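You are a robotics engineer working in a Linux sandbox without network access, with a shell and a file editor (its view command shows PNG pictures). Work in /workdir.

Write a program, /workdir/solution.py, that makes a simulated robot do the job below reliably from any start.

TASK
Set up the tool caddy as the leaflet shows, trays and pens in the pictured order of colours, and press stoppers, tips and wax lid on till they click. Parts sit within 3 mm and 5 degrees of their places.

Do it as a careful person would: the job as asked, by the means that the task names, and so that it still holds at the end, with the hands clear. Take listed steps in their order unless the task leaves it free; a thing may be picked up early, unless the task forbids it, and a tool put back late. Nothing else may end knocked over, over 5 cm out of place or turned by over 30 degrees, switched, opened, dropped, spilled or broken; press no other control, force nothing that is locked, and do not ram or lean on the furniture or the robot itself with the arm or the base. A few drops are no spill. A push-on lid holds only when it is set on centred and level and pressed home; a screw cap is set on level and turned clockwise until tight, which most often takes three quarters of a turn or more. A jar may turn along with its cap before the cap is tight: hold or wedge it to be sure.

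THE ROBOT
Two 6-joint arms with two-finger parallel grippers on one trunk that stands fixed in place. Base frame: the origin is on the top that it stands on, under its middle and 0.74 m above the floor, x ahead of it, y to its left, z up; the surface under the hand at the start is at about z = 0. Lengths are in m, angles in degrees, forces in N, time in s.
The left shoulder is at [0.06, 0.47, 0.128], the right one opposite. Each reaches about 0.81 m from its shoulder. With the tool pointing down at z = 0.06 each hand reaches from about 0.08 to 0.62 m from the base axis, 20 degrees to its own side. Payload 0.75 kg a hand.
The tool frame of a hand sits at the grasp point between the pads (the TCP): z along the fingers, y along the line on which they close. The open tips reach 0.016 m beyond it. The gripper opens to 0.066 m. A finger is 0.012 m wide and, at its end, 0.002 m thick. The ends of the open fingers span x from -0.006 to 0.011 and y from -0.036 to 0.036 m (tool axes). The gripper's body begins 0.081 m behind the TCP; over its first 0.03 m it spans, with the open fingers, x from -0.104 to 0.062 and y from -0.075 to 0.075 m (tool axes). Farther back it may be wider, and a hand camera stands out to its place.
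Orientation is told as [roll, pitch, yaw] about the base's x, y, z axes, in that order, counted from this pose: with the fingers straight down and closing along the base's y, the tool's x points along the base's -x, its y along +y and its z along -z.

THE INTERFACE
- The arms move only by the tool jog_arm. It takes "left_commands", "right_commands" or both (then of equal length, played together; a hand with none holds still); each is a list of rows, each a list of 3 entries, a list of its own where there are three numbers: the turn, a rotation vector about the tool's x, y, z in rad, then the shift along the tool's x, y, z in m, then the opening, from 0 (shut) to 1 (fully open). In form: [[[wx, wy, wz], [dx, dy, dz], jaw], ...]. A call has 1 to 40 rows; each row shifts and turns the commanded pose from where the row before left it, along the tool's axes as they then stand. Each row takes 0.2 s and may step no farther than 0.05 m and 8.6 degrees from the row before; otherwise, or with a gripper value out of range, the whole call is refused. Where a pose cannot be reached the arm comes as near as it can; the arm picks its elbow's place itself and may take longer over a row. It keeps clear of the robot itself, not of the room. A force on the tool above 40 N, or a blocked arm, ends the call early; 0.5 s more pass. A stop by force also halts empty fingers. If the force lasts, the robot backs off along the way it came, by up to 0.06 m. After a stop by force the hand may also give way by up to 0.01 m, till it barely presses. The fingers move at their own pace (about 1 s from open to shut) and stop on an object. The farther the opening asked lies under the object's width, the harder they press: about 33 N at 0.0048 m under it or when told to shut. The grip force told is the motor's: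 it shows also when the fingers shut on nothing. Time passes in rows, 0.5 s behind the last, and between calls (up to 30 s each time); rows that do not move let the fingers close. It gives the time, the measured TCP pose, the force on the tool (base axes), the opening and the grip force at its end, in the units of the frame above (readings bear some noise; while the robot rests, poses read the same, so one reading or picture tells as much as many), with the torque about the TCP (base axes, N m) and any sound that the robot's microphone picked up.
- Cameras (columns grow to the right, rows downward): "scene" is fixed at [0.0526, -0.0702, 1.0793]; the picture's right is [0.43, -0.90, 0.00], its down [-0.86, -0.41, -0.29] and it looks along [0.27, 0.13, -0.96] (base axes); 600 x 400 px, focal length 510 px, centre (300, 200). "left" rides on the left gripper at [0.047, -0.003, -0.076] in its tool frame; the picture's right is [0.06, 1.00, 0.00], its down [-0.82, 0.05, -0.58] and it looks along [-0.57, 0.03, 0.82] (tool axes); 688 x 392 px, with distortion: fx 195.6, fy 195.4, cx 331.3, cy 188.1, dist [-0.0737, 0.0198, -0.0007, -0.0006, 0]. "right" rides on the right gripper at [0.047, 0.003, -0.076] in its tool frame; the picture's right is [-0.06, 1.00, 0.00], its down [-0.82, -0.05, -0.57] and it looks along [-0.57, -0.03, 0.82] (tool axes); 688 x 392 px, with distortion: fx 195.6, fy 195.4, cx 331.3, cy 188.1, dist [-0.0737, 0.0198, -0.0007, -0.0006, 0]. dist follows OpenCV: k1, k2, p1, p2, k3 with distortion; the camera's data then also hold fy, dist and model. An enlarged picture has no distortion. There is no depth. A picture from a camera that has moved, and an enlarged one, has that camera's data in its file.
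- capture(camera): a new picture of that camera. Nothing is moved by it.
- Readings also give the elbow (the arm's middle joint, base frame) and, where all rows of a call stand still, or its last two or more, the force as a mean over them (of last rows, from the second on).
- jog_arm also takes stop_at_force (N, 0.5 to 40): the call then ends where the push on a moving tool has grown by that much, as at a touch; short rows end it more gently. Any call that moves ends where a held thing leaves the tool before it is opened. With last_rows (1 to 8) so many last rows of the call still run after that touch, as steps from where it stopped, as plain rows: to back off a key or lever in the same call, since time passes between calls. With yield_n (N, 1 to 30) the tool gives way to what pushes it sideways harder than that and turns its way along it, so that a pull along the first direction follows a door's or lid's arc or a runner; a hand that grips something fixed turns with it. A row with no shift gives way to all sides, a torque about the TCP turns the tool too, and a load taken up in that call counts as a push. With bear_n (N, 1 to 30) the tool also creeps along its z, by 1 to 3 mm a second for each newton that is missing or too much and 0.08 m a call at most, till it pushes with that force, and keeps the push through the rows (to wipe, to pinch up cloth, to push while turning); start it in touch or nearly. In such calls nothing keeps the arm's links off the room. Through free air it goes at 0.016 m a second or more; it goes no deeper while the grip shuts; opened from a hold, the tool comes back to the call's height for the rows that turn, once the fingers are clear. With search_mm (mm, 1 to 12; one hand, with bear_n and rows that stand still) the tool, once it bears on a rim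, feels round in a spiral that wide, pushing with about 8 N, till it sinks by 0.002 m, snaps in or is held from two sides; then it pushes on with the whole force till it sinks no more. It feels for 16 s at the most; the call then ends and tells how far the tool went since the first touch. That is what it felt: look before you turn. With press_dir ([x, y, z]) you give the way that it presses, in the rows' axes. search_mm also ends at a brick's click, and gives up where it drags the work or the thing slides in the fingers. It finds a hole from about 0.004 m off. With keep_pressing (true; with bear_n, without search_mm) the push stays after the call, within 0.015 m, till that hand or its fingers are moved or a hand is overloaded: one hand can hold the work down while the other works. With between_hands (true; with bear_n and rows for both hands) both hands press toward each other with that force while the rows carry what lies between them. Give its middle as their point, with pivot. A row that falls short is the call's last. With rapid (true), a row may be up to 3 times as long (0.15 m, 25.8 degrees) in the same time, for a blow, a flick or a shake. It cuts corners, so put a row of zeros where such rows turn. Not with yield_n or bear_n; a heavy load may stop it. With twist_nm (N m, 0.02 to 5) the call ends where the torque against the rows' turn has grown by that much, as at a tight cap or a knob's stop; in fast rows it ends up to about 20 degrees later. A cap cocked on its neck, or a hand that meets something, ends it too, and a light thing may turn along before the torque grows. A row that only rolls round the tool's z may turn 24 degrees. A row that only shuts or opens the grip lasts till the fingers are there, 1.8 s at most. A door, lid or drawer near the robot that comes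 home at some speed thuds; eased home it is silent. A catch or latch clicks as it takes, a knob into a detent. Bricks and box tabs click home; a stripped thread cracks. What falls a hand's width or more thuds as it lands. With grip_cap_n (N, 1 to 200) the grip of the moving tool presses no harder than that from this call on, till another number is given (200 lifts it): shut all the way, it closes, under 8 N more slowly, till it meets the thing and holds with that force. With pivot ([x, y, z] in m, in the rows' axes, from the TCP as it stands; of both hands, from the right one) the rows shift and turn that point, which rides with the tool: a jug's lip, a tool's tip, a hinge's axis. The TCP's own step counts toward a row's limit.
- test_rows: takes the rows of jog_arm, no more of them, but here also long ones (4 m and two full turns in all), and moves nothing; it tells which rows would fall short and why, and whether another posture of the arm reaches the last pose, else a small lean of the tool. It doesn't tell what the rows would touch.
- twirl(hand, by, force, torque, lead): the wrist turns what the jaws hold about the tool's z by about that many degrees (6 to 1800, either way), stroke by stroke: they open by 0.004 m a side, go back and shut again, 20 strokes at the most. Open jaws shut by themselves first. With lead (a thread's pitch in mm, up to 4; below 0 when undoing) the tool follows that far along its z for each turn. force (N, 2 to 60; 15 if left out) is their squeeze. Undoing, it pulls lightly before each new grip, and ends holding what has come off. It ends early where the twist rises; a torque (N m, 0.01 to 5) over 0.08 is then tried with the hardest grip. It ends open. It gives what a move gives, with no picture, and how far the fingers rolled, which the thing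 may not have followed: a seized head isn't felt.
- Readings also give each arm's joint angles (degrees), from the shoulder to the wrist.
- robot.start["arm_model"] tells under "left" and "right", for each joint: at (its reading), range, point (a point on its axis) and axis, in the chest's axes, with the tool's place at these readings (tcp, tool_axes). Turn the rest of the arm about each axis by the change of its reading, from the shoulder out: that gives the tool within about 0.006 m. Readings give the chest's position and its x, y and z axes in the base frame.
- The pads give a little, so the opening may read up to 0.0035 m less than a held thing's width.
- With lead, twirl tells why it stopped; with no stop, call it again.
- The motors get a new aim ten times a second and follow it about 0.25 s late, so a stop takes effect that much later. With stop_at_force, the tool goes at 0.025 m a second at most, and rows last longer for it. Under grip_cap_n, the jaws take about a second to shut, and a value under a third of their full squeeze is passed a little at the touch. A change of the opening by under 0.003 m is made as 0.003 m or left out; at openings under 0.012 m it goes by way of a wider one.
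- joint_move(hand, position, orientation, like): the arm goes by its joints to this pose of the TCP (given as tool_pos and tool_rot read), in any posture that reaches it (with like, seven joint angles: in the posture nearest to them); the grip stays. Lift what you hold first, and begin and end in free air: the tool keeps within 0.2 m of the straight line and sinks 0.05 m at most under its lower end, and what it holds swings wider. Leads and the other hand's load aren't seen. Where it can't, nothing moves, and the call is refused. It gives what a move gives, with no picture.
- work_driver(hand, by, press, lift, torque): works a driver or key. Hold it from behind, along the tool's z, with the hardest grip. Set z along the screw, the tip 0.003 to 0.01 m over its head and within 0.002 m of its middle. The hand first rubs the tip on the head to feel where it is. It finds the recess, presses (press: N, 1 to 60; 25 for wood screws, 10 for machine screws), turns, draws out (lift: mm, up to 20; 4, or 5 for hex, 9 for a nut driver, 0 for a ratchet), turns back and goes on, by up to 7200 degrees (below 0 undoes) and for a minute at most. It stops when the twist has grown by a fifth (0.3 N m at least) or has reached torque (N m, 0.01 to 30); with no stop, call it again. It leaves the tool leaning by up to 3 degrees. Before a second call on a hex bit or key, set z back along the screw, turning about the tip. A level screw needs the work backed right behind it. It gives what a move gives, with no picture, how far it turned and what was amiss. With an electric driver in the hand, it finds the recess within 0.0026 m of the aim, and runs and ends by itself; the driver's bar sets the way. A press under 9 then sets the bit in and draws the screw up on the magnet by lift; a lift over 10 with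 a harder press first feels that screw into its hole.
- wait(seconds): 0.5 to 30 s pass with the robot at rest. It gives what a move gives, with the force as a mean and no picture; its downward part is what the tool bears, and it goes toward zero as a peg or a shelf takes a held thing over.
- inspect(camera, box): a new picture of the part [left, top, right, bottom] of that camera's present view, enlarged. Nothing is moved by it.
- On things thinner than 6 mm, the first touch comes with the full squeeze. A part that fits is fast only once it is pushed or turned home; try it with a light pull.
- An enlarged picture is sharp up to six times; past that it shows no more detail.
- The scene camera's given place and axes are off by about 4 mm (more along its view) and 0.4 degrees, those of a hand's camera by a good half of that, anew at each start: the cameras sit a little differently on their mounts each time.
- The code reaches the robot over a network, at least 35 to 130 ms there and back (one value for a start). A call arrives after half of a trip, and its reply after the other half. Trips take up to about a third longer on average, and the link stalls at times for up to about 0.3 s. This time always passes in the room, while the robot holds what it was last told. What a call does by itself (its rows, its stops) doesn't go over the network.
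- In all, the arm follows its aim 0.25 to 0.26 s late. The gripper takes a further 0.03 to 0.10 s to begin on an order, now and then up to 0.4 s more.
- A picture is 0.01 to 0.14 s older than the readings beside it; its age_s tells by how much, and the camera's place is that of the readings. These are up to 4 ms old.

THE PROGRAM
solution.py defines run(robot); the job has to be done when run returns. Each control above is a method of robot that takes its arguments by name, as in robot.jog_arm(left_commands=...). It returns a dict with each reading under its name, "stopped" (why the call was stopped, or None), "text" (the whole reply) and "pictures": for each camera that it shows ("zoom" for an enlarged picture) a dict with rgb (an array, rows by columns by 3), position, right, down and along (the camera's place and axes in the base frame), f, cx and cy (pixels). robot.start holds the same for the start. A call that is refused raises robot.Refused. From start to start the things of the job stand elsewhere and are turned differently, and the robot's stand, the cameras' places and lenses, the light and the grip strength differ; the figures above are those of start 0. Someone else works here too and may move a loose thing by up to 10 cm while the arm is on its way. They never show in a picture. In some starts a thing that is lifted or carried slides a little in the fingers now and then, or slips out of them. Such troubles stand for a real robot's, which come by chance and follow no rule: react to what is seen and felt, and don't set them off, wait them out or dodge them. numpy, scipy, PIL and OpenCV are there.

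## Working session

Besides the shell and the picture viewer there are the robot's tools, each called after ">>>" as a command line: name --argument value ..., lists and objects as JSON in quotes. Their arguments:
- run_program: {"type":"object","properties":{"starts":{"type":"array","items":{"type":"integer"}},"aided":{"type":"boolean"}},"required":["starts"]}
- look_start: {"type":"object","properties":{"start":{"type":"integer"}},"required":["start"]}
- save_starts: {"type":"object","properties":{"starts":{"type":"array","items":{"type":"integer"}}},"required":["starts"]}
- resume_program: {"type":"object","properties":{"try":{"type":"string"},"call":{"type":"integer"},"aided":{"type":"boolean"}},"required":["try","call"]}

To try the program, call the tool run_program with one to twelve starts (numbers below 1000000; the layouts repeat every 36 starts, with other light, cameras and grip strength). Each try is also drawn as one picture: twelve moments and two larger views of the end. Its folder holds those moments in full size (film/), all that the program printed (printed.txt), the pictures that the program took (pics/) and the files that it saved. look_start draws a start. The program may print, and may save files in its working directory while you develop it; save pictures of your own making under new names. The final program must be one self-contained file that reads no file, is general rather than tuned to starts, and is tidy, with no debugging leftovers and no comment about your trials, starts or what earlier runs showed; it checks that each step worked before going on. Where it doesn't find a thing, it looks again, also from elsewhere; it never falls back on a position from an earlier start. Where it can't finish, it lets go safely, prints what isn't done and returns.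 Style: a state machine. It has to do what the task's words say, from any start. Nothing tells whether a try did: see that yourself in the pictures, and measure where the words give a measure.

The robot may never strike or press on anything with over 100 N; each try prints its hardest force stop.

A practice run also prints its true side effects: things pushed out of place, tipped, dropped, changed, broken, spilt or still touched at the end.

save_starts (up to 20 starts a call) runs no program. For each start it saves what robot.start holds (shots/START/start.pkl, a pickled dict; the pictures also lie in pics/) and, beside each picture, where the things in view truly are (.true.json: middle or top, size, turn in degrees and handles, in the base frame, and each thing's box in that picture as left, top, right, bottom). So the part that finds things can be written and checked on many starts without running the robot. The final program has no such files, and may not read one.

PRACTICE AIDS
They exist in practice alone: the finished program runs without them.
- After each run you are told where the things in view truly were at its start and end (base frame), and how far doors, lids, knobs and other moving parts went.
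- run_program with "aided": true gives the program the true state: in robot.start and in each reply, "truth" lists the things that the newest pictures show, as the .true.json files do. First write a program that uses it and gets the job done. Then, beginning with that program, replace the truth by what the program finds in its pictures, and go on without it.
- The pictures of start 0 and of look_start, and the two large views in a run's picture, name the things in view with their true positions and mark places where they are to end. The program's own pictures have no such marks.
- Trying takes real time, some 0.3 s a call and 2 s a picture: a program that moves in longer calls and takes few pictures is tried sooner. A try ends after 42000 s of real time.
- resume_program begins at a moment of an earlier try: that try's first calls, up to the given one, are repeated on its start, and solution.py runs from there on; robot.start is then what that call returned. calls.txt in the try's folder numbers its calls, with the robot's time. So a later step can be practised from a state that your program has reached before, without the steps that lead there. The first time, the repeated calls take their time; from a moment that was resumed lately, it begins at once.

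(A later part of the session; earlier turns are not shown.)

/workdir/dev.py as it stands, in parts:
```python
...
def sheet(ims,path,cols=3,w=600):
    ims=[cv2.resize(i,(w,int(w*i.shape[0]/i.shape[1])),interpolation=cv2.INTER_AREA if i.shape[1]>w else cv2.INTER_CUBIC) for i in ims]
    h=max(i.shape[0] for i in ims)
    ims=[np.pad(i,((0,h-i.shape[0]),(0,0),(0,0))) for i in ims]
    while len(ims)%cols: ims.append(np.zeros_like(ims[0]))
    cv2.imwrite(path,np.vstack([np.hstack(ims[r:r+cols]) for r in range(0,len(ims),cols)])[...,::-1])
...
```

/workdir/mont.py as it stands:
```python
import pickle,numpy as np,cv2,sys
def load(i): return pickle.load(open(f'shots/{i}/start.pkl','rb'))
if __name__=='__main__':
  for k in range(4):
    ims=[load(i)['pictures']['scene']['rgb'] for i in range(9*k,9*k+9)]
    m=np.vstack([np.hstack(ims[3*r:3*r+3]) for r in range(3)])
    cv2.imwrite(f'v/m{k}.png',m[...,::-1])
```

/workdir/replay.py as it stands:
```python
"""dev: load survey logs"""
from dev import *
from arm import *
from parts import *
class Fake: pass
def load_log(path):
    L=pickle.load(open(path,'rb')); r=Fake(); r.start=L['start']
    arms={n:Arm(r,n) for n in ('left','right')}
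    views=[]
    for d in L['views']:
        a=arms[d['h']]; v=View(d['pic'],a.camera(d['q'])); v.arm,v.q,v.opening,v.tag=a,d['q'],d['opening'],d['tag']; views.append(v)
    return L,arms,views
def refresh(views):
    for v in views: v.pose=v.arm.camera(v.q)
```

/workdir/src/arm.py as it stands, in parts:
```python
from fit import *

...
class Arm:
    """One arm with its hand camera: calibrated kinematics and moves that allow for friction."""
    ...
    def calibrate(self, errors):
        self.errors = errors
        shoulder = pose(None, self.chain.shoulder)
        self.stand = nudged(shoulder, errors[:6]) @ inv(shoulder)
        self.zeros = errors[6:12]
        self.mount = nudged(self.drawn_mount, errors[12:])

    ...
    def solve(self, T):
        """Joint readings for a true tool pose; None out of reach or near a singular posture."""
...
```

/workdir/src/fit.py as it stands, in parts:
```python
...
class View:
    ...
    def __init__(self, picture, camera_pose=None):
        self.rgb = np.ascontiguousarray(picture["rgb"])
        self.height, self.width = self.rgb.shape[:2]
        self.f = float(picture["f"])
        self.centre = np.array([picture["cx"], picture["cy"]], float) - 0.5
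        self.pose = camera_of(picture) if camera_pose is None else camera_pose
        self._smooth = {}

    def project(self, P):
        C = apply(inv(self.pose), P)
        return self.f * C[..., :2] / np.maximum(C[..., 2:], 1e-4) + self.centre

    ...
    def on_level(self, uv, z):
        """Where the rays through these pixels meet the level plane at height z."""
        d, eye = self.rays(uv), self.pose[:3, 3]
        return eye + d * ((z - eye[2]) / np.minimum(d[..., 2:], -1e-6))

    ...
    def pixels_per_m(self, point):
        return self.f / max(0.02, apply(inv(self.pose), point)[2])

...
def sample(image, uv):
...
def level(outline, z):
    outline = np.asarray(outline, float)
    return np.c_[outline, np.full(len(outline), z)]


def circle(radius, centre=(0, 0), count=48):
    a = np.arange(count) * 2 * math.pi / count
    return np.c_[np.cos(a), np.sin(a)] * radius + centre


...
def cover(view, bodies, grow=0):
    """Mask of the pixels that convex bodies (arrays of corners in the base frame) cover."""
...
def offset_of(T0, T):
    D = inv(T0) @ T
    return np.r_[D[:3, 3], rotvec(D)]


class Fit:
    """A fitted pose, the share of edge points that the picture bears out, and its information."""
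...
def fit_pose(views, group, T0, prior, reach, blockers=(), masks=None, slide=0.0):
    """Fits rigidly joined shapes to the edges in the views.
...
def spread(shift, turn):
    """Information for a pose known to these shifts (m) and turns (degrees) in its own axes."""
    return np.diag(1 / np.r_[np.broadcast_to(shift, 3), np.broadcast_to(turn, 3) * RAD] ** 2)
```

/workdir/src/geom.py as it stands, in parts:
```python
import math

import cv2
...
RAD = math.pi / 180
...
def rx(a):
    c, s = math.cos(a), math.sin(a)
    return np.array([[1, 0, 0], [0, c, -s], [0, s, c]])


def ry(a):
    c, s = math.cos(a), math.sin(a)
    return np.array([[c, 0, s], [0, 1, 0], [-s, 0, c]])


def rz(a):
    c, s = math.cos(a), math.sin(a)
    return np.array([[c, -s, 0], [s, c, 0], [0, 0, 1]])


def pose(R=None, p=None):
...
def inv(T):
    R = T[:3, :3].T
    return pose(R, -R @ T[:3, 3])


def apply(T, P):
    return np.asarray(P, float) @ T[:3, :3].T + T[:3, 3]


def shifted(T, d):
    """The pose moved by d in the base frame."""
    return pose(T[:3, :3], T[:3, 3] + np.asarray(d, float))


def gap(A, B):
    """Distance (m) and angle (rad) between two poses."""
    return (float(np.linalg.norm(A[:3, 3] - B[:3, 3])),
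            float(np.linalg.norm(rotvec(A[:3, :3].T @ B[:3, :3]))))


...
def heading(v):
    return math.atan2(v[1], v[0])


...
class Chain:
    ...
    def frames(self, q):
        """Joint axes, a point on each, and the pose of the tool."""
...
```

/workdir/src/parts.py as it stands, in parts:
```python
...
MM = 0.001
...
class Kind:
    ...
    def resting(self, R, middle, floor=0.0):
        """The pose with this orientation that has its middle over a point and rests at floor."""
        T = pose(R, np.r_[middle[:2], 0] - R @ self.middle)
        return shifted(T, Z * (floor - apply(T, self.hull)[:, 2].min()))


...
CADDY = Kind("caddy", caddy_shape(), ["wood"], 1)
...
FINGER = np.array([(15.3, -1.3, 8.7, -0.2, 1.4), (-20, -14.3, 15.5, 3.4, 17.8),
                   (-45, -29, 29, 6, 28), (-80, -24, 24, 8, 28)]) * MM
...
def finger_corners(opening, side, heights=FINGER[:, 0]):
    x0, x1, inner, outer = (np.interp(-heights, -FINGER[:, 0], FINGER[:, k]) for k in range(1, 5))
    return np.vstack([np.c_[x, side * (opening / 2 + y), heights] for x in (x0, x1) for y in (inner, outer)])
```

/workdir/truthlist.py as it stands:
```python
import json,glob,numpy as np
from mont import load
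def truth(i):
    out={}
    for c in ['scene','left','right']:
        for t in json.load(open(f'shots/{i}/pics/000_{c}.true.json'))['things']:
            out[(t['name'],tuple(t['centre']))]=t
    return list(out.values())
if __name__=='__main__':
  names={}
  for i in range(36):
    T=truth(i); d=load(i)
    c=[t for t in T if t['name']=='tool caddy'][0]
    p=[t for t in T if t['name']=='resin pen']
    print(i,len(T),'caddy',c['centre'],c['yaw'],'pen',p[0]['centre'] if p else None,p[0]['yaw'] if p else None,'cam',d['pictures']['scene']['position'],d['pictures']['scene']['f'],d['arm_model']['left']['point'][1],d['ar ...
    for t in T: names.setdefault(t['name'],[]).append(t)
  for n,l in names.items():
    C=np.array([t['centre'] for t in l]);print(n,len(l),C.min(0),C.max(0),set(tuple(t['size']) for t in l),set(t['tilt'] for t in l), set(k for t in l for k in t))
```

View /workdir/v/a.png

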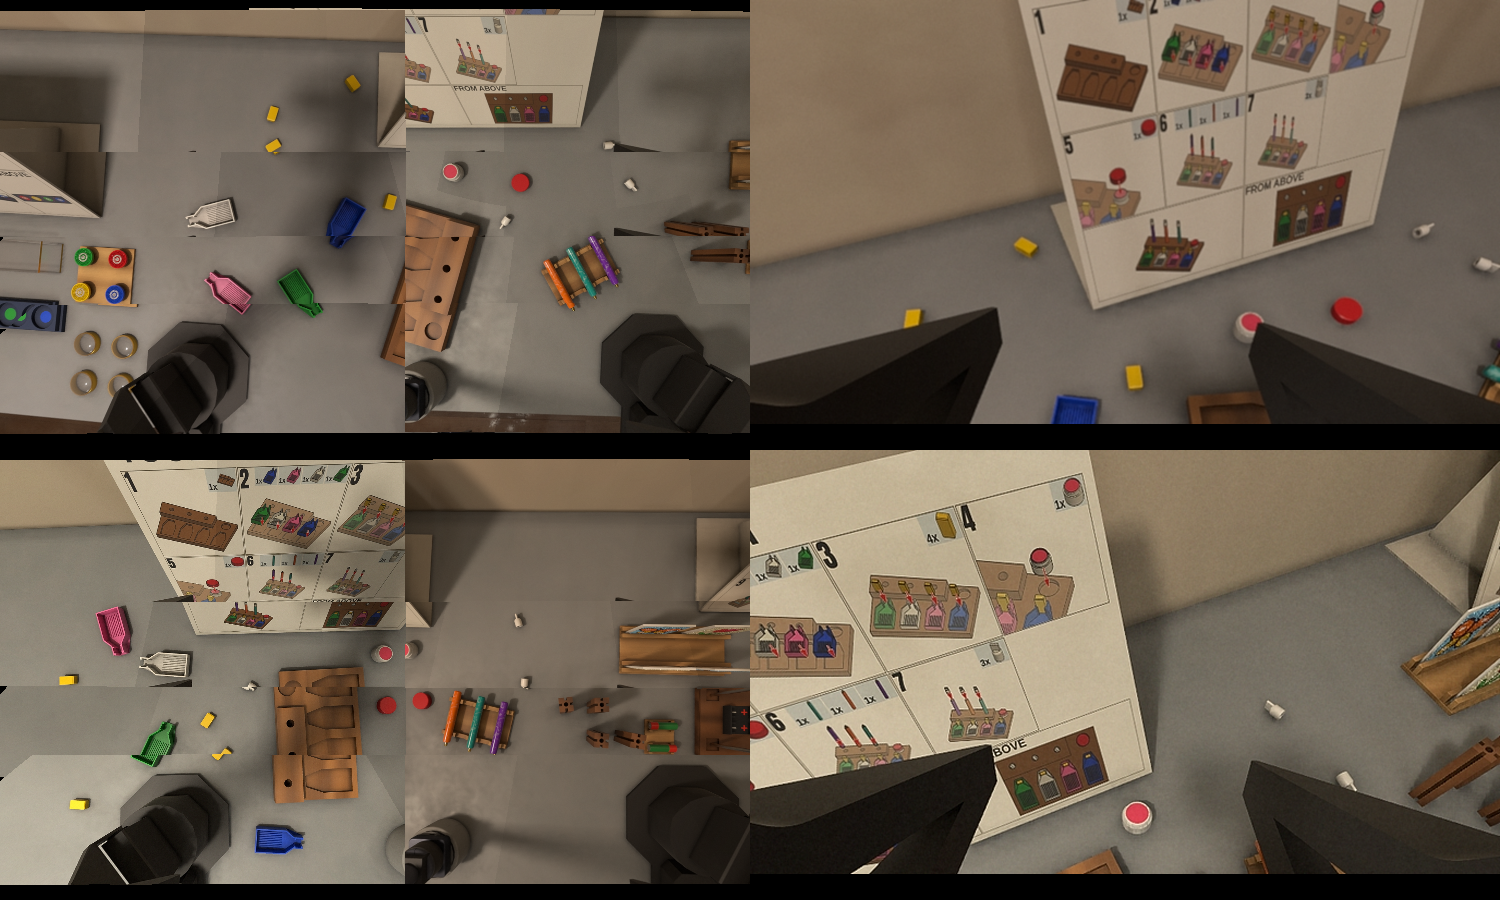

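```bash
cd /workdir && cat > src/sight.py <<'E'
from parts import *

# ------------------------------------------------------------------- seeing

# Hue (degrees), the spread allowed in it, and the least saturation, with the table taken as grey.
COLOURS = {"pink": (-33, 15, 0.25), "wax": (-13, 13, 0.4), "red": (-1, 12, 0.5), "orange": (25, 11, 0.66),
           "wood": (28, 13, 0.3), "yellow": (53, 12, 0.5), "green": (130, 28, 0.3), "teal": (180, 22, 0.3),
           "blue": (227, 20, 0.35), "purple": (270, 22, 0.35)}


def ramp(x, middle, width):
    return np.clip(0.5 + (x - middle) / width, 0, 1)


def hsv(image):
    return cv2.split(cv2.cvtColor(np.ascontiguousarray(image, np.float32), cv2.COLOR_RGB2HSV))


def surroundings(value, size):
    """The median brightness within about size pixels."""
    shrink = max(1.0, size / 25)
    small = cv2.resize(value, None, fx=1 / shrink, fy=1 / shrink, interpolation=cv2.INTER_AREA)
    small = cv2.medianBlur(np.clip(small * 80, 1, 255).astype(np.uint8), int(size / shrink) | 1)
    return cv2.resize(small.astype(np.float32) / 80, value.shape[::-1])


def likeness(image, colour, size=100):
    """How much each pixel of a balanced image looks like a colour, from 0 to 1."""
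    hue, saturation, value = hsv(image)
    if colour == "white":
        return ramp(value / surroundings(value, size), 1.25, 0.2) * ramp(-saturation, -0.24, 0.08)
    middle, span, least = COLOURS[colour]
    away = np.abs((hue - middle + 180) % 360 - 180)
    return ramp(-away, -span, 6) * ramp(saturation, least, 0.1) * ramp(value, 0.16, 0.08)


def balanced(view):
    """The view's colours as shares of the table's."""
    return cv2.GaussianBlur(view.rgb.astype(np.float32), (0, 0), 0.8) / view.arm.grey


def finger_mask(view, grow=5):
    """The pixels that the hand's own fingers cover."""
    tool = view.pose @ inv(view.arm.mount)
    heights = np.r_[FINGER[:-1, 0], -0.06]
    return cover(view, [apply(tool, finger_corners(view.opening, side, heights[k:k + 2]))
                        for side in (-1, 1) for k in range(3)], grow)


def flatten(views, plane, shape, cell, masks=None):
    """The views laid on a plane (x along columns, y along rows): balanced colours and what is seen."""
    columns, rows = (np.arange(n, dtype=np.float32) * cell for n in shape[::-1])
    image, best = np.zeros(shape + (3,), np.float32), np.zeros(shape, np.float32)
    for view, mask in zip(views, masks or [finger_mask(v) for v in views]):
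        M = inv(view.pose) @ plane
        H = np.array([[view.f, 0, view.centre[0]], [0, view.f, view.centre[1]], [0, 0, 1]]) @ M[:3, [0, 1, 3]]
        warp = lambda a, how: cv2.warpPerspective(a, H * [cell, cell, 1], shape[::-1], flags=how | cv2.WARP_INVERSE_MAP)
        free = np.pad(1 - mask[1:-1, 1:-1], 1)
        ex, ey, ez = inv(M)[:3, 3]
        ahead = M[2, 0] * columns + M[2, 1] * rows[:, None] + M[2, 3] > 0.02
        steep = ez ** 2 / ((columns - ex) ** 2 + (rows[:, None] - ey) ** 2 + ez ** 2) * ahead * warp(free, cv2.INTER_NEAREST)
        better = steep > best
        if better.any():
            image[better], best[better] = warp(balanced(view), cv2.INTER_LINEAR)[better], steep[better]
    return image, best > 0.08


def caddy_guesses(views, low, high, count=3):
    """Poses of the caddy-sized wooden rectangles that the views show between two corners, best first."""
    cell, size = 0.005, 76
    plane = pose(None, [low[0] - size * cell / 2, low[1] - size * cell / 2, 0.018])
    shape = tuple((np.subtract(high, low)[::-1] / cell).astype(int) + size)
    image, seen = flatten(views, plane, shape, cell)
    wood = (2 * likeness(image, "wood") - 1).astype(np.float32) * seen
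    x, y = np.meshgrid(*[(np.arange(size) - size / 2 + 0.5) * cell] * 2)
    angles = np.arange(0, 180, 4) * RAD
    scores = []
    for a in angles:
        beyond = np.maximum(np.abs(x * math.cos(a) + y * math.sin(a)) - CADDY.half[0],
                            np.abs(y * math.cos(a) - x * math.sin(a)) - CADDY.half[1])
        stencil = np.where(beyond < 0, 1.0, -1.0 * (beyond < 0.03)).astype(np.float32)
        scores.append(cv2.matchTemplate(wood, stencil, cv2.TM_CCORR) / np.abs(stencil).sum())
    score, turn = np.max(scores, 0), np.argmax(scores, 0)
    found = []
    for _ in range(count):
        _, best, _, (column, row) = cv2.minMaxLoc(score)
        place = np.r_[np.add(low, (np.array([column, row]) - 0.5) * cell), 0]
        found.append((best, pose(rz(angles[turn[row, column]]), place)))
        cv2.circle(score, (column, row), 24, -1, -1)
    return found


def fit_caddy(view, guess, doubt, blockers=(), mask=None):
    """The caddy's pose as one view shows it, from a guess that may be off by doubt (m)."""
    masks = [finger_mask(view) if mask is None else mask]
    loose = spread(0.03, 6)
    fit = Fit(guess)
    if doubt > 0.004:
        fit = fit_pose([view], CADDY.group, guess, loose, min(doubt, 0.012), blockers, masks, doubt * (doubt > 0.008))
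    return fit_pose([view], CADDY.group, fit.T, loose, 0.004, blockers, masks)


def seek_caddy(view, near, blockers=(), mask=None):
    """The best fit of the caddy anywhere within 0.12 m of a point."""
    guess = caddy_guesses([view], near[:2] - 0.12, near[:2] + 0.12, 1)[0][1]
    best = Fit(guess)
    for turn in (0, 180, 5, 185, -5, 175):
        fit = fit_caddy(view, guess @ pose(rz(turn * RAD)), 0.025, blockers, mask)
        best = max(best, fit, key=lambda f: f.score)
        if best.score > 0.8:
            break
    return best


class Calibration:
    """Finds the arms' errors, and the caddy's place, from the caddy's pose in their cameras."""

    def __init__(self, arms):
        self.arms, self.sightings, self.places = arms, [], []
        self.first = {arm.name: arm.errors.copy() for arm in arms}

    def begin(self, T):
        """Starts a new place of the caddy."""
        self.places.append(np.array([T[0, 3], T[1, 3], heading(T[:3, 0])]))

    @staticmethod
    def standing(place):
        return pose(rz(place[2]), [place[0], place[1], 0])

    @property
    def caddy(self):
        return self.standing(self.places[-1])

    def add(self, view, fit):
        doubt = np.linalg.inv(fit.information + spread(0.03, 6))
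        self.sightings.append((view.arm, view.q, inv(view.pose) @ fit.T, doubt, len(self.places) - 1))
        for _ in range(3 if len(self.sightings) < 12 else 1):
            self.improve()

    def improve(self):
        size = len(Arm.SPREAD)
        prior = 1 / np.r_[Arm.SPREAD, Arm.SPREAD, np.full(3 * len(self.places), 1.0)] ** 2
        H = np.diag(prior)
        g = -prior * np.r_[self.arms[0].errors, self.arms[1].errors, np.zeros(3 * len(self.places))]
        for arm, q, seen, doubt, number in self.sightings:
            caddy, camera = self.standing(self.places[number]), arm.camera(q)
            axes, points, _ = arm.chain.frames(q + arm.zeros)
            turns = np.vstack([np.eye(3), axes @ arm.stand[:3, :3].T, camera[:3, :3].T])
            about = np.vstack([[apply(arm.stand, arm.chain.shoulder)] * 3, apply(arm.stand, points), [camera[:3, 3]] * 3])
            swing = np.c_[np.cross(turns, caddy[:3, 3] - about), turns]
            motions = np.vstack([np.eye(3, 6), swing[:9], np.c_[camera[:3, :3].T, np.zeros((3, 3))], swing[9:]])
            into = np.kron(np.eye(2), caddy[:3, :3].T)
            J = np.zeros((6, len(g)))
            first = size * self.arms.index(arm)
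            J[:, first:first + size] = into @ motions.T
            J[:, 2 * size + 3 * number:][:, :3] = -into[:, [0, 1, 5]]
            joints = J[:, first + 6:first + 12]
            miss = offset_of(caddy, camera @ seen)
            W = np.linalg.inv(doubt + joints @ joints.T * (0.04 * RAD) ** 2)
            W /= 1 + (miss @ W @ miss / 30 if len(self.sightings) > 8 else 0)
            H += J.T @ W @ J
            g -= J.T @ W @ miss
        step = np.linalg.solve(H, g)
        for k, arm in enumerate(self.arms):
            arm.calibrate(arm.errors + step[k * size:(k + 1) * size])
        self.places = [p + d for p, d in zip(self.places, step[2 * size:].reshape(-1, 3))]
E
sed -i 's/^from parts import \*/from arm import */' src/sight.py && sed -i 's/^from fit import \*/from parts import */' src/arm.py
python - <<'E'
s=open('/workdir/src/sight.py').read()
s=s.replace("        self.first = {arm.name: arm.errors.copy() for arm in arms}\n","")
s=s.replace('''def balanced(view):''','''def table_grey(views):
    """The table's colour in one camera: the commonest in its views of the table."""
    pixels = np.vstack([v.rgb[::8, ::8].reshape(-1, 3) for v in views]).astype(np.float32) + 1
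    pixels = pixels[pixels.sum(1) > 0.6 * np.median(pixels.sum(1))]
    cast = np.log(pixels[:, [0, 2]] / pixels[:, 1:2])
    middle = np.median(cast, 0)
    for radius in (0.2, 0.15, 0.1, 0.1, 0.07):
        near = np.linalg.norm(cast - middle, axis=1) < radius
        middle = cast[near].mean(0)
    return (np.exp([middle[0], 0, middle[1]]) * np.median(pixels[near, 1])).astype(np.float32)


def balanced(view):''')
open('/workdir/src/sight.py','w').write(s)
E
cat > t1.py <<'E'
from replay import *
from sight import *
import time
out={}
for s in (2,3,4,5,7):
    L,arms,views=load_log(f'runs/014_start{s}/log.pkl'); t0=time.time()
    G=[]
    for a in arms.values():
        mine=[v for v in views if v.arm is a and v.tag=='survey']
        a.grey=table_grey(mine)
        g=caddy_guesses(mine,(0.05,-0.5),(0.65,0.6)); G+=g
        print(s,a.name,a.grey.round(0),[(round(b,2),T[:2,3].round(2).tolist(),round(heading(T[:3,0])/RAD)) for b,T in g])
    print('   true',L['C'][:2,3],heading(L['C'][:3,0])/RAD,time.time()-t0); t0=time.time()
    guess=max(G,key=lambda g:g[0])[1]; cal=Calibration(list(arms.values())); sc=[]
    for v in views:
        if v.tag!='cal': continue
        refresh([v]); fit=Fit(guess); how='f'
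        if sum(x[0] is v.arm for x in cal.sightings): fit=fit_caddy(v,cal.caddy,0.02)
        if fit.score<0.8: fit=seek_caddy(v,guess[:3,3]); how='s'
        sc.append(f'{how}{fit.score:.2f}')
        if fit.score>0.75:
            if not cal.places: cal.begin(fit.T)
            cal.add(v,fit)
    E=np.array([offset_of(cal.caddy,a.camera(q)@seen) for a,q,seen,_,_ in cal.sightings])
    print('   ',*sc,round(time.time()-t0,1)); print('    rms',(np.sqrt((E**2).mean(0))*np.r_[[1000]*3,[1/RAD]*3]).round(2),cal.places[-1]*[1,1,1/RAD],[(a.zeros/RAD).round(1) for a in arms.values()])
    out[s]=dict(err={n:a.errors for n,a in arms.items()},grey={n:a.grey for n,a in arms.items()},caddy=cal.caddy)
pickle.dump(out,open('cal3.pkl','wb'))
E
python t1.py
```

```text
2 left [127. 126. 116.] [(0.85, [0.34, -0.03], 88), (0.34, [0.34, -0.15], 88), (0.3, [0.35, 0.09], 88)]
2 right [166. 151. 131.] [(0.88, [0.37, -0.02], 84), (0.36, [0.38, 0.1], 84), (0.28, [0.36, -0.14], 84)]
   true [ 0.349 -0.027] -92.0 0.2333385944366455
    s0.95 f0.95 f0.93 f0.93 f0.97 f0.92 f0.92 s0.91 f0.88 f0.95 f0.91 f0.92 f0.94 f0.90 1.2
    rms [0.16 0.18 0.15 0.11 0.06 0.03] [  0.3436  -0.0256 -91.9996] [array([ 0.6, -0.2,  0.4, -1.3,  0.2,  0.3]), array([-0.6, -0.3, -0. ,  1.8,  2.2, -2.4])]
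3 left [120. 110.  99.] [(0.71, [0.19, -0.02], 168), (0.23, [0.3, -0.08], 88), (0.21, [0.08, -0.05], 92)]
3 right [116. 107.  94.] [(0.89, [0.25, 0.0], 164), (0.28, [0.36, -0.03], 160), (0.21, [0.13, 0.04], 164)]
   true [ 0.226 -0.001] 165.0 0.1967179775238037
    s0.94 f0.92 f0.92 f0.91 f0.95 f0.94 f0.95 s0.91 f0.88 f0.86 f0.96 f0.84 f0.85 f0.92 0.9
    rms [0.14 0.17 0.2  0.1  0.03 0.03] [  0.2215   0.0011 164.3769] [array([ 1.1,  0.2, -0.1, -3. ,  0.6,  3.6]), array([-0.3, -0.3, -0.6,  1.3,  2.3, -1.2])]
4 left [161. 142. 126.] [(0.96, [0.31, -0.04], 88), (0.33, [0.31, -0.16], 92), (0.31, [0.31, 0.08], 88)]
4 right [128. 125. 115.] [(0.92, [0.31, -0.08], 92), (0.31, [0.31, 0.04], 92), (0.23, [0.32, -0.2], 96)]
   true [ 0.314 -0.059] -90.0 0.19077134132385254
    s0.96 f0.94 f0.95 f0.98 f0.89 f0.95 f0.90 s0.94 f0.96 f0.96 f0.95 f0.97 f0.96 f0.96 1.0
    rms [0.11 0.16 0.16 0.09 0.04 0.03] [  0.3166  -0.0583 -90.2936] [array([-0.3, -0.1, -0.4,  0.7, -0.2,  1.2]), array([-0.7, -0.1,  0.1,  2.4, -0.9,  3.1])]
5 left [134. 126. 111.] [(0.9, [0.23, 0.22], 0), (0.29, [0.35, 0.21], 176), (0.29, [0.11, 0.23], 176)]
5 right [115. 102.  87.] [(0.9, [0.25, 0.14], 0), (0.33, [0.37, 0.14], 176), (0.28, [0.38, -0.5], 76)]
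   true [0.241 0.197] 1.0 0.1857903003692627
    s0.96 f0.92 f0.92 f0.91 f0.98 f0.94 f0.96 s0.91 f0.93 f0.97 f0.92 f0.93 f0.92 f0.87 0.9
    rms [0.22 0.3  0.25 0.1  0.06 0.08] [0.2525 0.1968 1.0014] [array([ 0.4, -0. , -0. , -0.6, -3.5, -1.4]), array([-0.2,  0.1, -0.2,  0.8, -3.3, -0.6])]
7 left [124. 115. 108.] [(0.93, [0.26, 0.09], 28), (0.32, [0.16, 0.03], 32), (0.27, [0.37, 0.15], 28)]
7 right [107.  99.  94.] [(0.86, [0.29, 0.05], 28), (0.26, [0.4, 0.1], 24), (0.21, [0.19, -0.01], 32)]
   true [0.258 0.087] 28.0 0.19886231422424316
    s0.94 f0.87 f0.89 f0.94 f0.88 f0.91 f0.93 s0.98 f0.93 f0.95 f0.95 f0.93 f0.93 f0.96 0.9
    rms [0.16 0.18 0.21 0.08 0.07 0.04] [ 0.258   0.0896 27.919 ] [array([-0.8, -0.1, -0.1,  1.4,  1. ,  1.4]), array([-0.9, -0.2, -0.5,  4.7, -0.8, -2.3])]
```

```bash
cd /workdir && cat >> src/sight.py <<'E'


# -------------------------------------------------------------- the leaflet

# The leaflet's frame lies in the middle of its lower edge: x to the reader's right, y up the sheet.
SHEET = np.array([0.42, 0.297])
SHEET_LEAN = rz(-90 * RAD) @ rx(60 * RAD)
# Printed areas, in mm from the top left corner, with their darkness.
INK = [(0.5, [(12, 6), (187, 6), (187, 26), (12, 26)]), (1.0, [(14, 90), (32, 56), (104, 80), (88, 112)]),
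       (0.6, [(114, 88), (132, 58), (204, 80), (186, 112)]), (0.5, [(214, 88), (232, 58), (304, 80), (286, 112)]),
       (0.4, [(311, 64), (382, 92), (372, 117), (311, 117)]), (0.4, [(10, 162), (81, 182), (74, 203), (10, 203)]),
       (0.5, [(125, 181), (136, 162), (193, 176), (182, 201)]), (0.5, [(226, 181), (236, 162), (291, 176), (280, 201)]),
       (1.0, [(64, 265), (80, 237), (154, 258), (139, 286)]), (1.0, [(254, 220), (362, 220), (362, 286), (254, 286)])]
TRAYS_DRAWN = [[(u, v) for u in (c - 7, c + 7) for v in range(256, 280, 2)] for c in (268.5, 294.5, 320.5, 346.5)]
PENS_DRAWN = [[(u, v + k) for k in range(-5, 6)] for u, v in ((90.5, 230), (106.5, 234), (122.5, 239))]


def on_sheet(uv):
    return level((np.asarray(uv, float) * MM - [SHEET[0] / 2, SHEET[1]]) * [1, -1], 0)


def sheet_picture(views, T, cell, border):
    """The views laid on the leaflet's plane, the right way up, with a border (mm) round the sheet."""
    plane = T @ pose(rx(math.pi), on_sheet([-np.asarray(border)])[0])
    shape = tuple(((SHEET + 2 * MM * np.asarray(border)) / cell).astype(int)[::-1])
    return flatten(views, plane, shape, cell)


def ink_contrast(image, seen, cell):
    """Darkness against the surroundings, so that shadows don't count."""
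    seen = seen.astype(np.float32)
    dark = -np.log(image.mean(2) + 0.05) * seen
    blur = lambda a: cv2.GaussianBlur(a, (0, 0), 0.03 / cell)
    return np.clip(dark - blur(dark) / (blur(seen) + 1e-3), -0.4, 0.6) * seen


def ink_stencil(cell):
    fine = np.zeros((297, 420), np.float32)
    for darkness, corners in INK:
        cv2.fillConvexPoly(fine, np.array(corners), darkness)
    stencil = cv2.resize(fine, None, fx=MM / cell, fy=MM / cell, interpolation=cv2.INTER_AREA)
    return stencil - cv2.GaussianBlur(stencil, (0, 0), 0.03 / cell)


def match_sheet(views, T, cell, border):
    """Slides the leaflet's print over the plane of T: the correlation and the pose at the best place."""
    stencil = ink_stencil(cell)
    contrast = ink_contrast(*sheet_picture(views, T, cell, border), cell)
    power = cv2.matchTemplate(contrast ** 2, np.ones_like(stencil), cv2.TM_CCORR) + 0.004 * stencil.size
    _, score, _, place = cv2.minMaxLoc(cv2.matchTemplate(contrast, stencil, cv2.TM_CCORR) / np.sqrt(power))
    slide = np.array(place) * cell - np.asarray(border) * MM
    return score / np.linalg.norm(stencil), shifted(T, T[:3, 0] * slide[0])


def find_leaflet(views):
    """The leaflet's pose and how well its print matches."""
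    standing = lambda x, y, turn: pose(rz(turn) @ SHEET_LEAN, [x, y, 0.008])
    tries = [match_sheet(views, standing(x, 0.05, turn * RAD), 0.006, (550, 12))
             for x in np.arange(0.3, 0.72, 0.03) for turn in range(-24, 25, 8)]
    score, T = max(tries, key=lambda t: t[0])
    score = 0
    for step, turn in ((0.016, 4), (0.008, 2), (0.004, 1)):
        tries = [match_sheet(views, pose(rz(j * turn * RAD) @ T[:3, :3], T[:3, 3] + i * step * X), 0.003, (30, 6))
                 for i in (-1, 0, 1) for j in (-1, 0, 1)]
        score, T = max(tries, key=lambda t: t[0])
    return T, score
E
cat > t2.py <<'E'
from replay import *
from sight import *
import time
cal=pickle.load(open('cal3.pkl','rb')); leaf=pickle.load(open('leaf.pkl','rb')); ims=[]
def prepared(s):
    L,arms,views=load_log(f'runs/014_start{s}/log.pkl')
    for n,a in arms.items(): a.calibrate(cal[s]['err'][n]); a.grey=cal[s]['grey'][n]
    refresh(views); return L,arms,views
if __name__=='__main__':
  for s in (2,3,4,5,7):
    L,arms,views=prepared(s); t0=time.time()
    V=[v for v in views if v.tag=='survey' and v.pose[0,3]>0.3]
    T,sc=find_leaflet(V); print(s,round(sc,2),T[:3,3],heading(T[:3,0])/RAD,leaf[s][:3,3],heading(leaf[s][:3,0])/RAD,time.time()-t0)
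    ims.append(np.clip(sheet_picture(V,T,0.001,(20,20))[0]*110,0,255).astype(np.uint8))
  sheet(ims,'v/a.png',3,460)
E
python t2.py
```

```text
2 0.59 [ 0.526 -0.042  0.008] -90.0 [ 0.5239 -0.0389  0.0233] -90.04200030752018 6.504762411117554
3 0.61 [ 0.53  -0.105  0.008] -89.0 [ 0.5144 -0.1145  0.0171] -89.79285815974818 7.525320291519165
4 0.67 [ 0.514 -0.072  0.008] -92.0 [ 0.4968 -0.0631  0.0165] -91.68974552888298 5.023608684539795
5 0.7 [0.462 0.237 0.008] -91.0 [0.4518 0.2489 0.0125] -91.0790946500144 5.405794858932495
7 0.65 [0.514 0.078 0.008] -88.0 [0.5105 0.075  0.0166] -88.26462195227425 4.962027072906494
```

View /workdir/v/a.png

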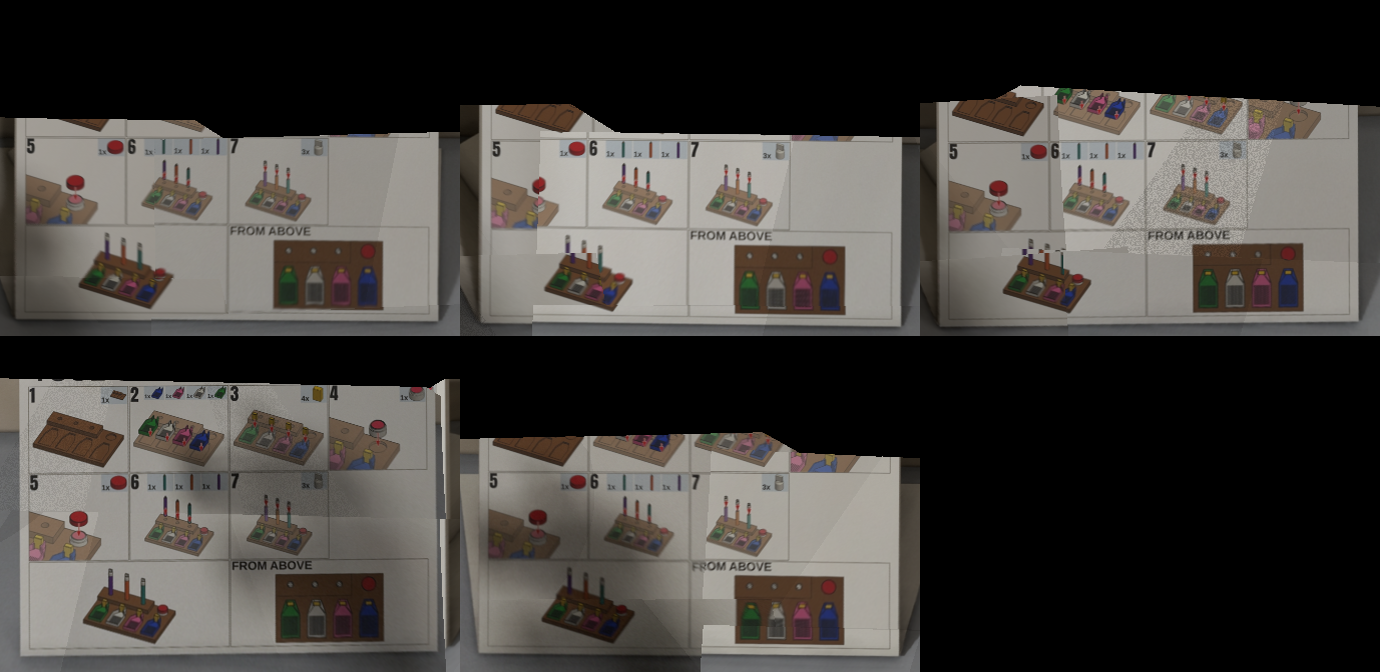

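```bash
cd /workdir && python - <<'E'
s=open('/workdir/src/sight.py').read()
s=s.replace('''    return cv2.GaussianBlur(view.rgb.astype(np.float32), (0, 0), 0.8) / view.arm.grey
''','''    if "balanced" not in view.cache:
        view.cache["balanced"] = cv2.GaussianBlur(view.rgb.astype(np.float32), (0, 0), 0.8) / view.arm.grey
    return view.cache["balanced"]
''')
s=s.replace('''    tool = view.pose @ inv(view.arm.mount)
    heights = np.r_[FINGER[:-1, 0], -0.06]
    return cover(view, [apply(tool, finger_corners(view.opening, side, heights[k:k + 2]))
                        for side in (-1, 1) for k in range(3)], grow)
''','''    if "fingers" not in view.cache:
        tool = view.pose @ inv(view.arm.mount)
        heights = np.r_[FINGER[:-1, 0], -0.06]
        view.cache["fingers"] = cover(view, [apply(tool, finger_corners(view.opening, side, heights[k:k + 2]))
                                             for side in (-1, 1) for k in range(3)], 6)
    return view.cache["fingers"]
''').replace("def finger_mask(view, grow=5):","def finger_mask(view):")
s=s.replace('''    slide = np.array(place) * cell - np.asarray(border) * MM
    return score / np.linalg.norm(stencil), shifted(T, T[:3, 0] * slide[0])''','''    slide = np.array(place) * cell - np.asarray(border) * MM
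    return score / np.linalg.norm(stencil), T @ pose(None, [slide[0], -slide[1], 0])''')
s=s[:s.index("def find_leaflet")]+'''def find_leaflet(views):
    """The leaflet's pose and how well its print matches."""
    standing = lambda x, y, turn: pose(rz(turn) @ SHEET_LEAN, [x, y, 0.004])
    tries = [match_sheet(views, standing(x, 0.05, turn * RAD), 0.006, (550, 12))
             for x in np.arange(0.3, 0.72, 0.03) for turn in range(-24, 25, 8)]
    score, T = max(tries, key=lambda t: t[0])
    for step, turn in ((0.016, 4), (0.008, 2), (0.004, 1)):
        x, y, now = T[0, 3], T[1, 3], heading(-T[:3, 2])
        tries = [match_sheet(views, standing(x + i * step, y, now + j * turn * RAD), 0.003, (30, 3))
                 for i in (-1, 0, 1) for j in (-1, 0, 1)]
        score, T = max(tries, key=lambda t: t[0])
    return T, score


def read_order(view, leaflet, kind, drawn):
    """The colours in which one view shows a row of drawn parts, and the least certainty among them."""
    T = match_sheet([view], leaflet, 0.002, (12, 12))[1]
    image, seen = sheet_picture([view], T, MM, (0, 0))
    if not all(seen[int(v), int(u)] for spots in drawn for u, v in spots):
        return None, 0.0
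    image = image / np.percentile(image[seen], 70, axis=0)
    shifts = np.array([(u, v) for u in range(-4, 5) for v in (-3, 0, 3)])
    table = {}
    for colour in kind.colours:
        like = ramp(-hsv(image)[1], -0.25, 0.1) if colour == "white" else likeness(image, colour)
        table[colour] = [sample(like.astype(np.float32), np.array(spots) + shifts[:, None]).mean(1).max() for spots in drawn]
    order = max(itertools.permutations(kind.colours), key=lambda o: sum(table[c][k] for k, c in enumerate(o)))
    return list(order), min(table[c][k] for k, c in enumerate(order))


# ---------------------------------------------------------- finding a part

def outline(view, kind, T):
    return cv2.convexHull(view.project(apply(T, kind.hull)).astype(np.float32))[:, 0]


def patches(view, kind, colour, mask):
    """The patches of a part's colour in a view: box, the likeness in it, and the place on the table."""
    scale = view.pixels_per_m(view.on_level([view.width / 2, view.height / 2], 0))
    like = likeness(balanced(view), colour, max(0.06, 4 * kind.half.max()) * scale) * (mask == 0)
    joined = cv2.morphologyEx((like > 0.5).astype(np.uint8), cv2.MORPH_CLOSE, np.ones((int(0.004 * scale) | 1,) * 2, np.uint8))
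    count, labels, stats, centres = cv2.connectedComponentsWithStats(joined)
    a, b, c = np.sort(2 * kind.half)
    for number in range(1, count):
        place = view.on_level(centres[number], a / 2)
        size = view.pixels_per_m(place)
        if 0.25 * a * b < stats[number, 4] / size ** 2 < 2.5 * b * c and size > 500:
            low = np.maximum(stats[number, :2] - int(0.6 * c * size), 0)
            high = stats[number, :2] + stats[number, 2:4] + int(0.6 * c * size)
            window = np.s_[low[1]:high[1], low[0]:high[0]]
            yield low, (labels[window] == number).astype(np.float32), mask[window] == 0, centres[number]


def overlap(view, kind, T, low, patch, free):
    """Slides a part's outline over a patch: the share that they have in common, and the pose there."""
    corners = outline(view, kind, T)
    shrink = min(1.0, 40 / np.ptp(corners, axis=0).max())
    origin = corners.min(0) - 1 / shrink
    stencil = np.zeros(tuple((np.ptp(corners, axis=0) * shrink + 3).astype(int)[::-1]), np.uint8)
    cv2.fillConvexPoly(stencil, np.round((corners - origin) * shrink * 16).astype(np.int32), 1, shift=4)
    stencil = stencil.astype(np.float32)
    small = lambda a: np.pad(cv2.resize(a.astype(np.float32), None, fx=shrink, fy=shrink, interpolation=cv2.INTER_AREA), 22)
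    patch, free = small(patch), small(free)
    common = cv2.matchTemplate(patch, stencil, cv2.TM_CCORR)
    shown = cv2.matchTemplate(free, stencil, cv2.TM_CCORR)
    share = common / (patch.sum() + 0.7 * shown + 0.3 * stencil.sum() - common)
    _, best, _, place = cv2.minMaxLoc(share)
    middle = apply(T, kind.middle)
    moved = view.on_level(view.project(middle) + (np.array(place) - 22) / shrink + low - origin, middle[2])
    return best, shifted(T, moved - middle)


def fit_resting(views, kind, T, reach, blockers=(), masks=None):
    """Fits a part that rests at about the height and tilt of T."""
    into = np.kron(np.eye(2), T[:3, :3])
    height = 0.0004 if len(views) == 1 else 0.002
    prior = into.T @ spread([0.01, 0.01, height], [1.5, 1.5, 15]) @ into
    return fit_pose(views, kind.group, T, prior, reach, blockers, masks or [finger_mask(v) for v in views])


def sightings(view, kind, colour, mask, rests, near=None, within=0.13):
    """Fits of a part to the patches of its colour, with the share of each patch that it explains."""
    found = []
    for low, patch, free, centre in patches(view, kind, colour, mask):
        if near is not None and np.linalg.norm((view.on_level(centre, near[2]) - near)[:2]) > within:
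            continue
        tries = []
        for R, floor, turns in rests:
            height = apply(kind.resting(R, np.zeros(3), floor), kind.middle)[2]
            tries += [overlap(view, kind, kind.resting(rz(a * RAD) @ R, view.on_level(centre, height), floor), low, patch, free)
                      for a in turns]
        tries = sorted((t for t in tries if t[0] > 0.45), key=lambda t: -t[0])
        fits = []
        for share, T in tries:
            if len(fits) < 4 and share > tries[0][0] - 0.15 and all(gap(T, other)[1] > 25 * RAD for _, _, other in fits):
                fits.append((fit_resting([view], kind, T, 0.004, masks=[mask]), share, T))
        if fits:
            fit, share, _ = max(fits, key=lambda f: f[0].score + 0.5 * f[1])
            fit.share = share
            found.append(fit)
    return found
'''
open('/workdir/src/sight.py','w').write(s)
s=open('/workdir/src/fit.py').read()
s=s.replace("self._smooth","self.cache"); open('/workdir/src/fit.py','w').write(s)
s=open('/workdir/src/geom.py').read()
s=s.replace("import math\n","import itertools\nimport math\n"); open('/workdir/src/geom.py','w').write(s)
E
cat > t3.py <<'E'
from t2 import *
from truthlist import truth
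ALL=range(0,360,12)
R={TRAY:[(np.eye(3),0,ALL)],STOPPER:[(rx(90*RAD),0,ALL)],TIP:[(ry(90*RAD),0,ALL)],PEN:[(rx(90*RAD),0.012,range(0,360,6))],POT:[(np.eye(3),0,[0])],LID:[(np.eye(3),0,[0])]}
for s in (2,3,5):
    L,arms,views=prepared(s); t0=time.time()
    V=[v for v in views if v.tag=='survey']
    T,sc=find_leaflet([v for v in V if v.pose[0,3]>0.3]); print(s,sc,time.time()-t0); t0=time.time()
    for v in views:
        if v.tag=='leaf': print('  ',read_order(v,T,TRAY,TRAYS_DRAWN),read_order(v,T,PEN,PENS_DRAWN))
    tr=np.array([t['centre'] for t in truth(s)]); off=cal[s]['caddy']@inv(L['C']); tr=apply(off,tr)
    masks=[finger_mask(v)|cover(v,[apply(T,on_sheet([(-5,-5),(425,-5),(425,300),(-5,300)])),apply(cal[s]['caddy'],CADDY.corners)],1) for v in V]
    for kind in R:
        for col in dict.fromkeys(kind.colours):
            F=[f for v,m in zip(V,masks) for f in sightings(v,kind,col,m,R[kind])]
            groups=[]
            for f in sorted(F,key=lambda f:-f.score-f.share):
                p=apply(f.T,kind.middle); g=[g for g in groups if np.linalg.norm(g[0]-p)<0.02]
                if g: g[0][1].append(f)
                else: groups.append((p,[f]))
            print('  ',kind.name,col,' | '.join(f"{'OK' if np.linalg.norm(tr-p,axis=1).min()<0.012 else str(p[:2].round(2))} {fs[0].score:.2f}/{fs[0].share:.2f} n{len(fs)}" for p,fs in groups[:7]))
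    print(time.time()-t0)
E
python t3.py
```

```text
2 0.5855162 1.0133602619171143
   (['green', 'white', 'pink', 'blue'], np.float32(0.2879041)) (['purple', 'orange', 'teal'], np.float32(0.0))
   (None, 0.0) (['purple', 'orange', 'teal'], np.float32(0.0))
   tray green OK 0.90/0.87 n3 | [0.35 0.41] 0.97/0.51 n1
   tray white OK 0.87/0.56 n2 | [ 0.56 -0.86] 0.47/0.60 n1 | [ 0.02 -0.47] 0.54/0.53 n1 | [-0.04 -0.11] 0.47/0.59 n1 | [ 0.04 -0.48] 0.48/0.50 n1 | [0.05 0.47] 0.44/0.50 n1 | [0.69 0.12] 0.44/0.46 n2
   tray pink OK 0.93/0.87 n1
   tray blue OK 0.94/0.86 n5 | [0.15 0.81] 0.42/0.71 n1
   stopper yellow OK 0.96/0.91 n3 | OK 0.93/0.89 n3 | OK 0.90/0.91 n1 | OK 0.87/0.91 n2 | [0.21 0.71] 0.77/0.46 n2 | [0.15 0.92] 0.49/0.60 n1
   tip white OK 0.92/0.68 n1 | [ 0.55 -0.38] 0.92/0.68 n1 | OK 0.91/0.57 n2 | [-0.07 -0.7 ] 0.66/0.73 n1 | [0.06 0.58] 0.86/0.51 n2 | [0.02 0.02] 0.76/0.54 n1 | [-0.03  0.06] 0.74/0.54 n1
   pen purple OK 0.97/0.71 n1
   pen orange OK 0.98/0.58 n1
   pen teal OK 0.98/0.71 n1
   wax pot wax OK 0.90/0.58 n1 | OK 0.48/0.94 n2 | [0.28 0.64] 0.67/0.50 n1
   lid red OK 0.85/0.91 n2 | [0.28 0.64] 0.75/0.69 n1 | OK 0.87/0.53 n1
5.774857759475708
3 0.614873 1.098656415939331
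   (['green', 'white', 'pink', 'blue'], np.float32(0.26821902)) (['purple', 'orange', 'teal'], np.float32(0.0))
   (None, 0.0) (['purple', 'orange', 'teal'], np.float32(0.0))
   tray green OK 0.95/0.85 n2
   tray white OK 0.82/0.68 n3 | [ 0.56 -0.84] 0.52/0.60 n1 | [0.66 0.08] 0.35/0.71 n2 | [-0.04 -0.11] 0.48/0.58 n2 | [-0.02 -0.37] 0.40/0.65 n1 | [0.05 0.46] 0.50/0.48 n1 | [ 0.35 -0.66] 0.32/0.60 n1
   tray pink OK 0.85/0.89 n1
   tray blue OK 0.95/0.89 n5 | [0.15 0.83] 0.40/0.66 n1
   stopper yellow OK 0.92/0.95 n3 | OK 0.91/0.93 n3 | OK 0.90/0.92 n3 | OK 0.89/0.92 n2 | [0.21 0.71] 0.84/0.49 n1 | [0.15 0.93] 0.52/0.56 n1
   tip white OK 0.92/0.72 n2 | OK 0.93/0.69 n3 | OK 0.94/0.66 n5 | [0.06 0.58] 0.79/0.61 n2 | [0.02 0.02] 0.80/0.59 n1 | [-0.01  0.01] 0.81/0.53 n1 | [-0.08 -0.16] 0.88/0.46 n1
   pen purple OK 0.91/0.73 n1
   pen orange OK 0.98/0.76 n2
   pen teal OK 0.97/0.76 n1
   wax pot wax [ 0.41 -0.19] 0.51/0.95 n2 | [0.2 0.4] 0.64/0.62 n1 | [0.28 0.64] 0.76/0.50 n1 | [ 0.44 -0.05] 0.45/0.49 n1
   lid red [ 0.41 -0.19] 0.86/0.94 n2 | [0.28 0.64] 0.80/0.75 n1 | [ 0.44 -0.05] 0.53/0.46 n1
6.5351338386535645
5 0.6958771 1.0452344417572021
   (['green', 'white', 'pink', 'blue'], np.float32(0.42042926)) (None, 0.0)
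   (['green', 'white', 'pink', 'blue'], np.float32(0.2637669)) (['purple', 'orange', 'teal'], np.float32(0.0))
   tray green OK 0.95/0.89 n2
   tray white OK 0.82/0.58 n2 | [-0.01 -0.37] 0.52/0.69 n1 | [0.02 0.4 ] 0.68/0.46 n2 | [ 0.25 -0.73] 0.51/0.62 n1 | [ 0.2  -0.38] 0.30/0.76 n1 | [-0.08  0.01] 0.49/0.50 n1 | [0.18 0.36] 0.34/0.64 n1
   tray pink OK 0.95/0.88 n1
   tray blue OK 0.97/0.87 n2
   stopper yellow OK 0.95/0.94 n2 | OK 0.97/0.91 n2 | OK 0.96/0.91 n4 | [0.12 0.65] 0.94/0.89 n1 | [-0.01  0.86] 0.64/0.45 n1 | [-0.    0.95] 0.57/0.49 n1
   tip white OK 0.94/0.71 n2 | [-0.05 -0.05] 0.90/0.75 n1 | [0.06 0.57] 0.79/0.82 n1 | OK 0.91/0.65 n4 | OK 0.93/0.56 n2 | [-0.03  0.06] 0.72/0.75 n2 | [-0.05 -0.1 ] 0.74/0.72 n1
   pen purple OK 0.97/0.73 n3
   pen orange OK 0.98/0.69 n3
   pen teal OK 0.97/0.69 n3 | [ 0.35 -0.84] 0.72/0.62 n1
   wax pot wax OK 0.68/0.79 n3
   lid red OK 0.84/0.94 n3 | [0.24 0.9 ] 0.89/0.71 n1
5.906421899795532
```

```bash
cd /workdir && cat > t5.py <<'E'
from t2 import *
ims=[]
for s in (2,3,4,5,7):
    L,arms,views=prepared(s)
    T,sc=find_leaflet([v for v in views if v.tag=='survey' and v.pose[0,3]>0.3])
    for v in views:
        if v.tag=='leaf':
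            T2=match_sheet([v],T,0.002,(12,12))[1]; im,seen=sheet_picture([v],T2,MM,(0,0)); im=im/np.percentile(im[seen],70,axis=0)
            h,sa,va=hsv(im)
            print(s,[[ (int(h[int(p[5][1]),int(p[5][0])+d]),round(float(sa[int(p[5][1]),int(p[5][0])+d]),2),round(float(va[int(p[5][1]),int(p[5][0])+d]),2)) for d in (0,)] for p in PENS_DRAWN])
            o=np.clip(im*220,0,255).astype(np.uint8); o=cv2.resize(o[120:,50:380],None,fx=2,fy=2,interpolation=cv2.INTER_CUBIC)
            for sp in PENS_DRAWN+TRAYS_DRAWN:
                for u,w in sp[::4]: cv2.circle(o,(int((u-50)*2),int((w-120)*2)),0,(255,255,0),1)
            ims.append(o)
sheet(ims[:6],'v/a.png',2,660)
E
python t5.py
```

```text
2 [[(268, 0.16, 0.63)], [(15, 0.34, 0.71)], [(165, 0.17, 0.54)]]
2 [[(278, 0.12, 0.62)], [(16, 0.32, 0.71)], [(154, 0.13, 0.56)]]
3 [[(281, 0.23, 0.48)], [(15, 0.43, 0.67)], [(160, 0.17, 0.49)]]
3 [[(278, 0.16, 0.57)], [(18, 0.41, 0.69)], [(159, 0.17, 0.51)]]
4 [[(277, 0.21, 0.59)], [(15, 0.39, 0.7)], [(168, 0.21, 0.54)]]
4 [[(279, 0.26, 0.44)], [(16, 0.46, 0.64)], [(165, 0.24, 0.48)]]
5 [[(0, 0.0, 0.0)], [(0, 0.0, 0.0)], [(0, 0.0, 0.0)]]
5 [[(319, 0.08, 0.51)], [(19, 0.26, 0.59)], [(97, 0.04, 0.5)]]
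7 [[(257, 0.08, 0.89)], [(11, 0.15, 0.89)], [(175, 0.08, 0.77)]]
7 [[(261, 0.09, 0.9)], [(16, 0.16, 0.88)], [(181, 0.08, 0.8)]]
```

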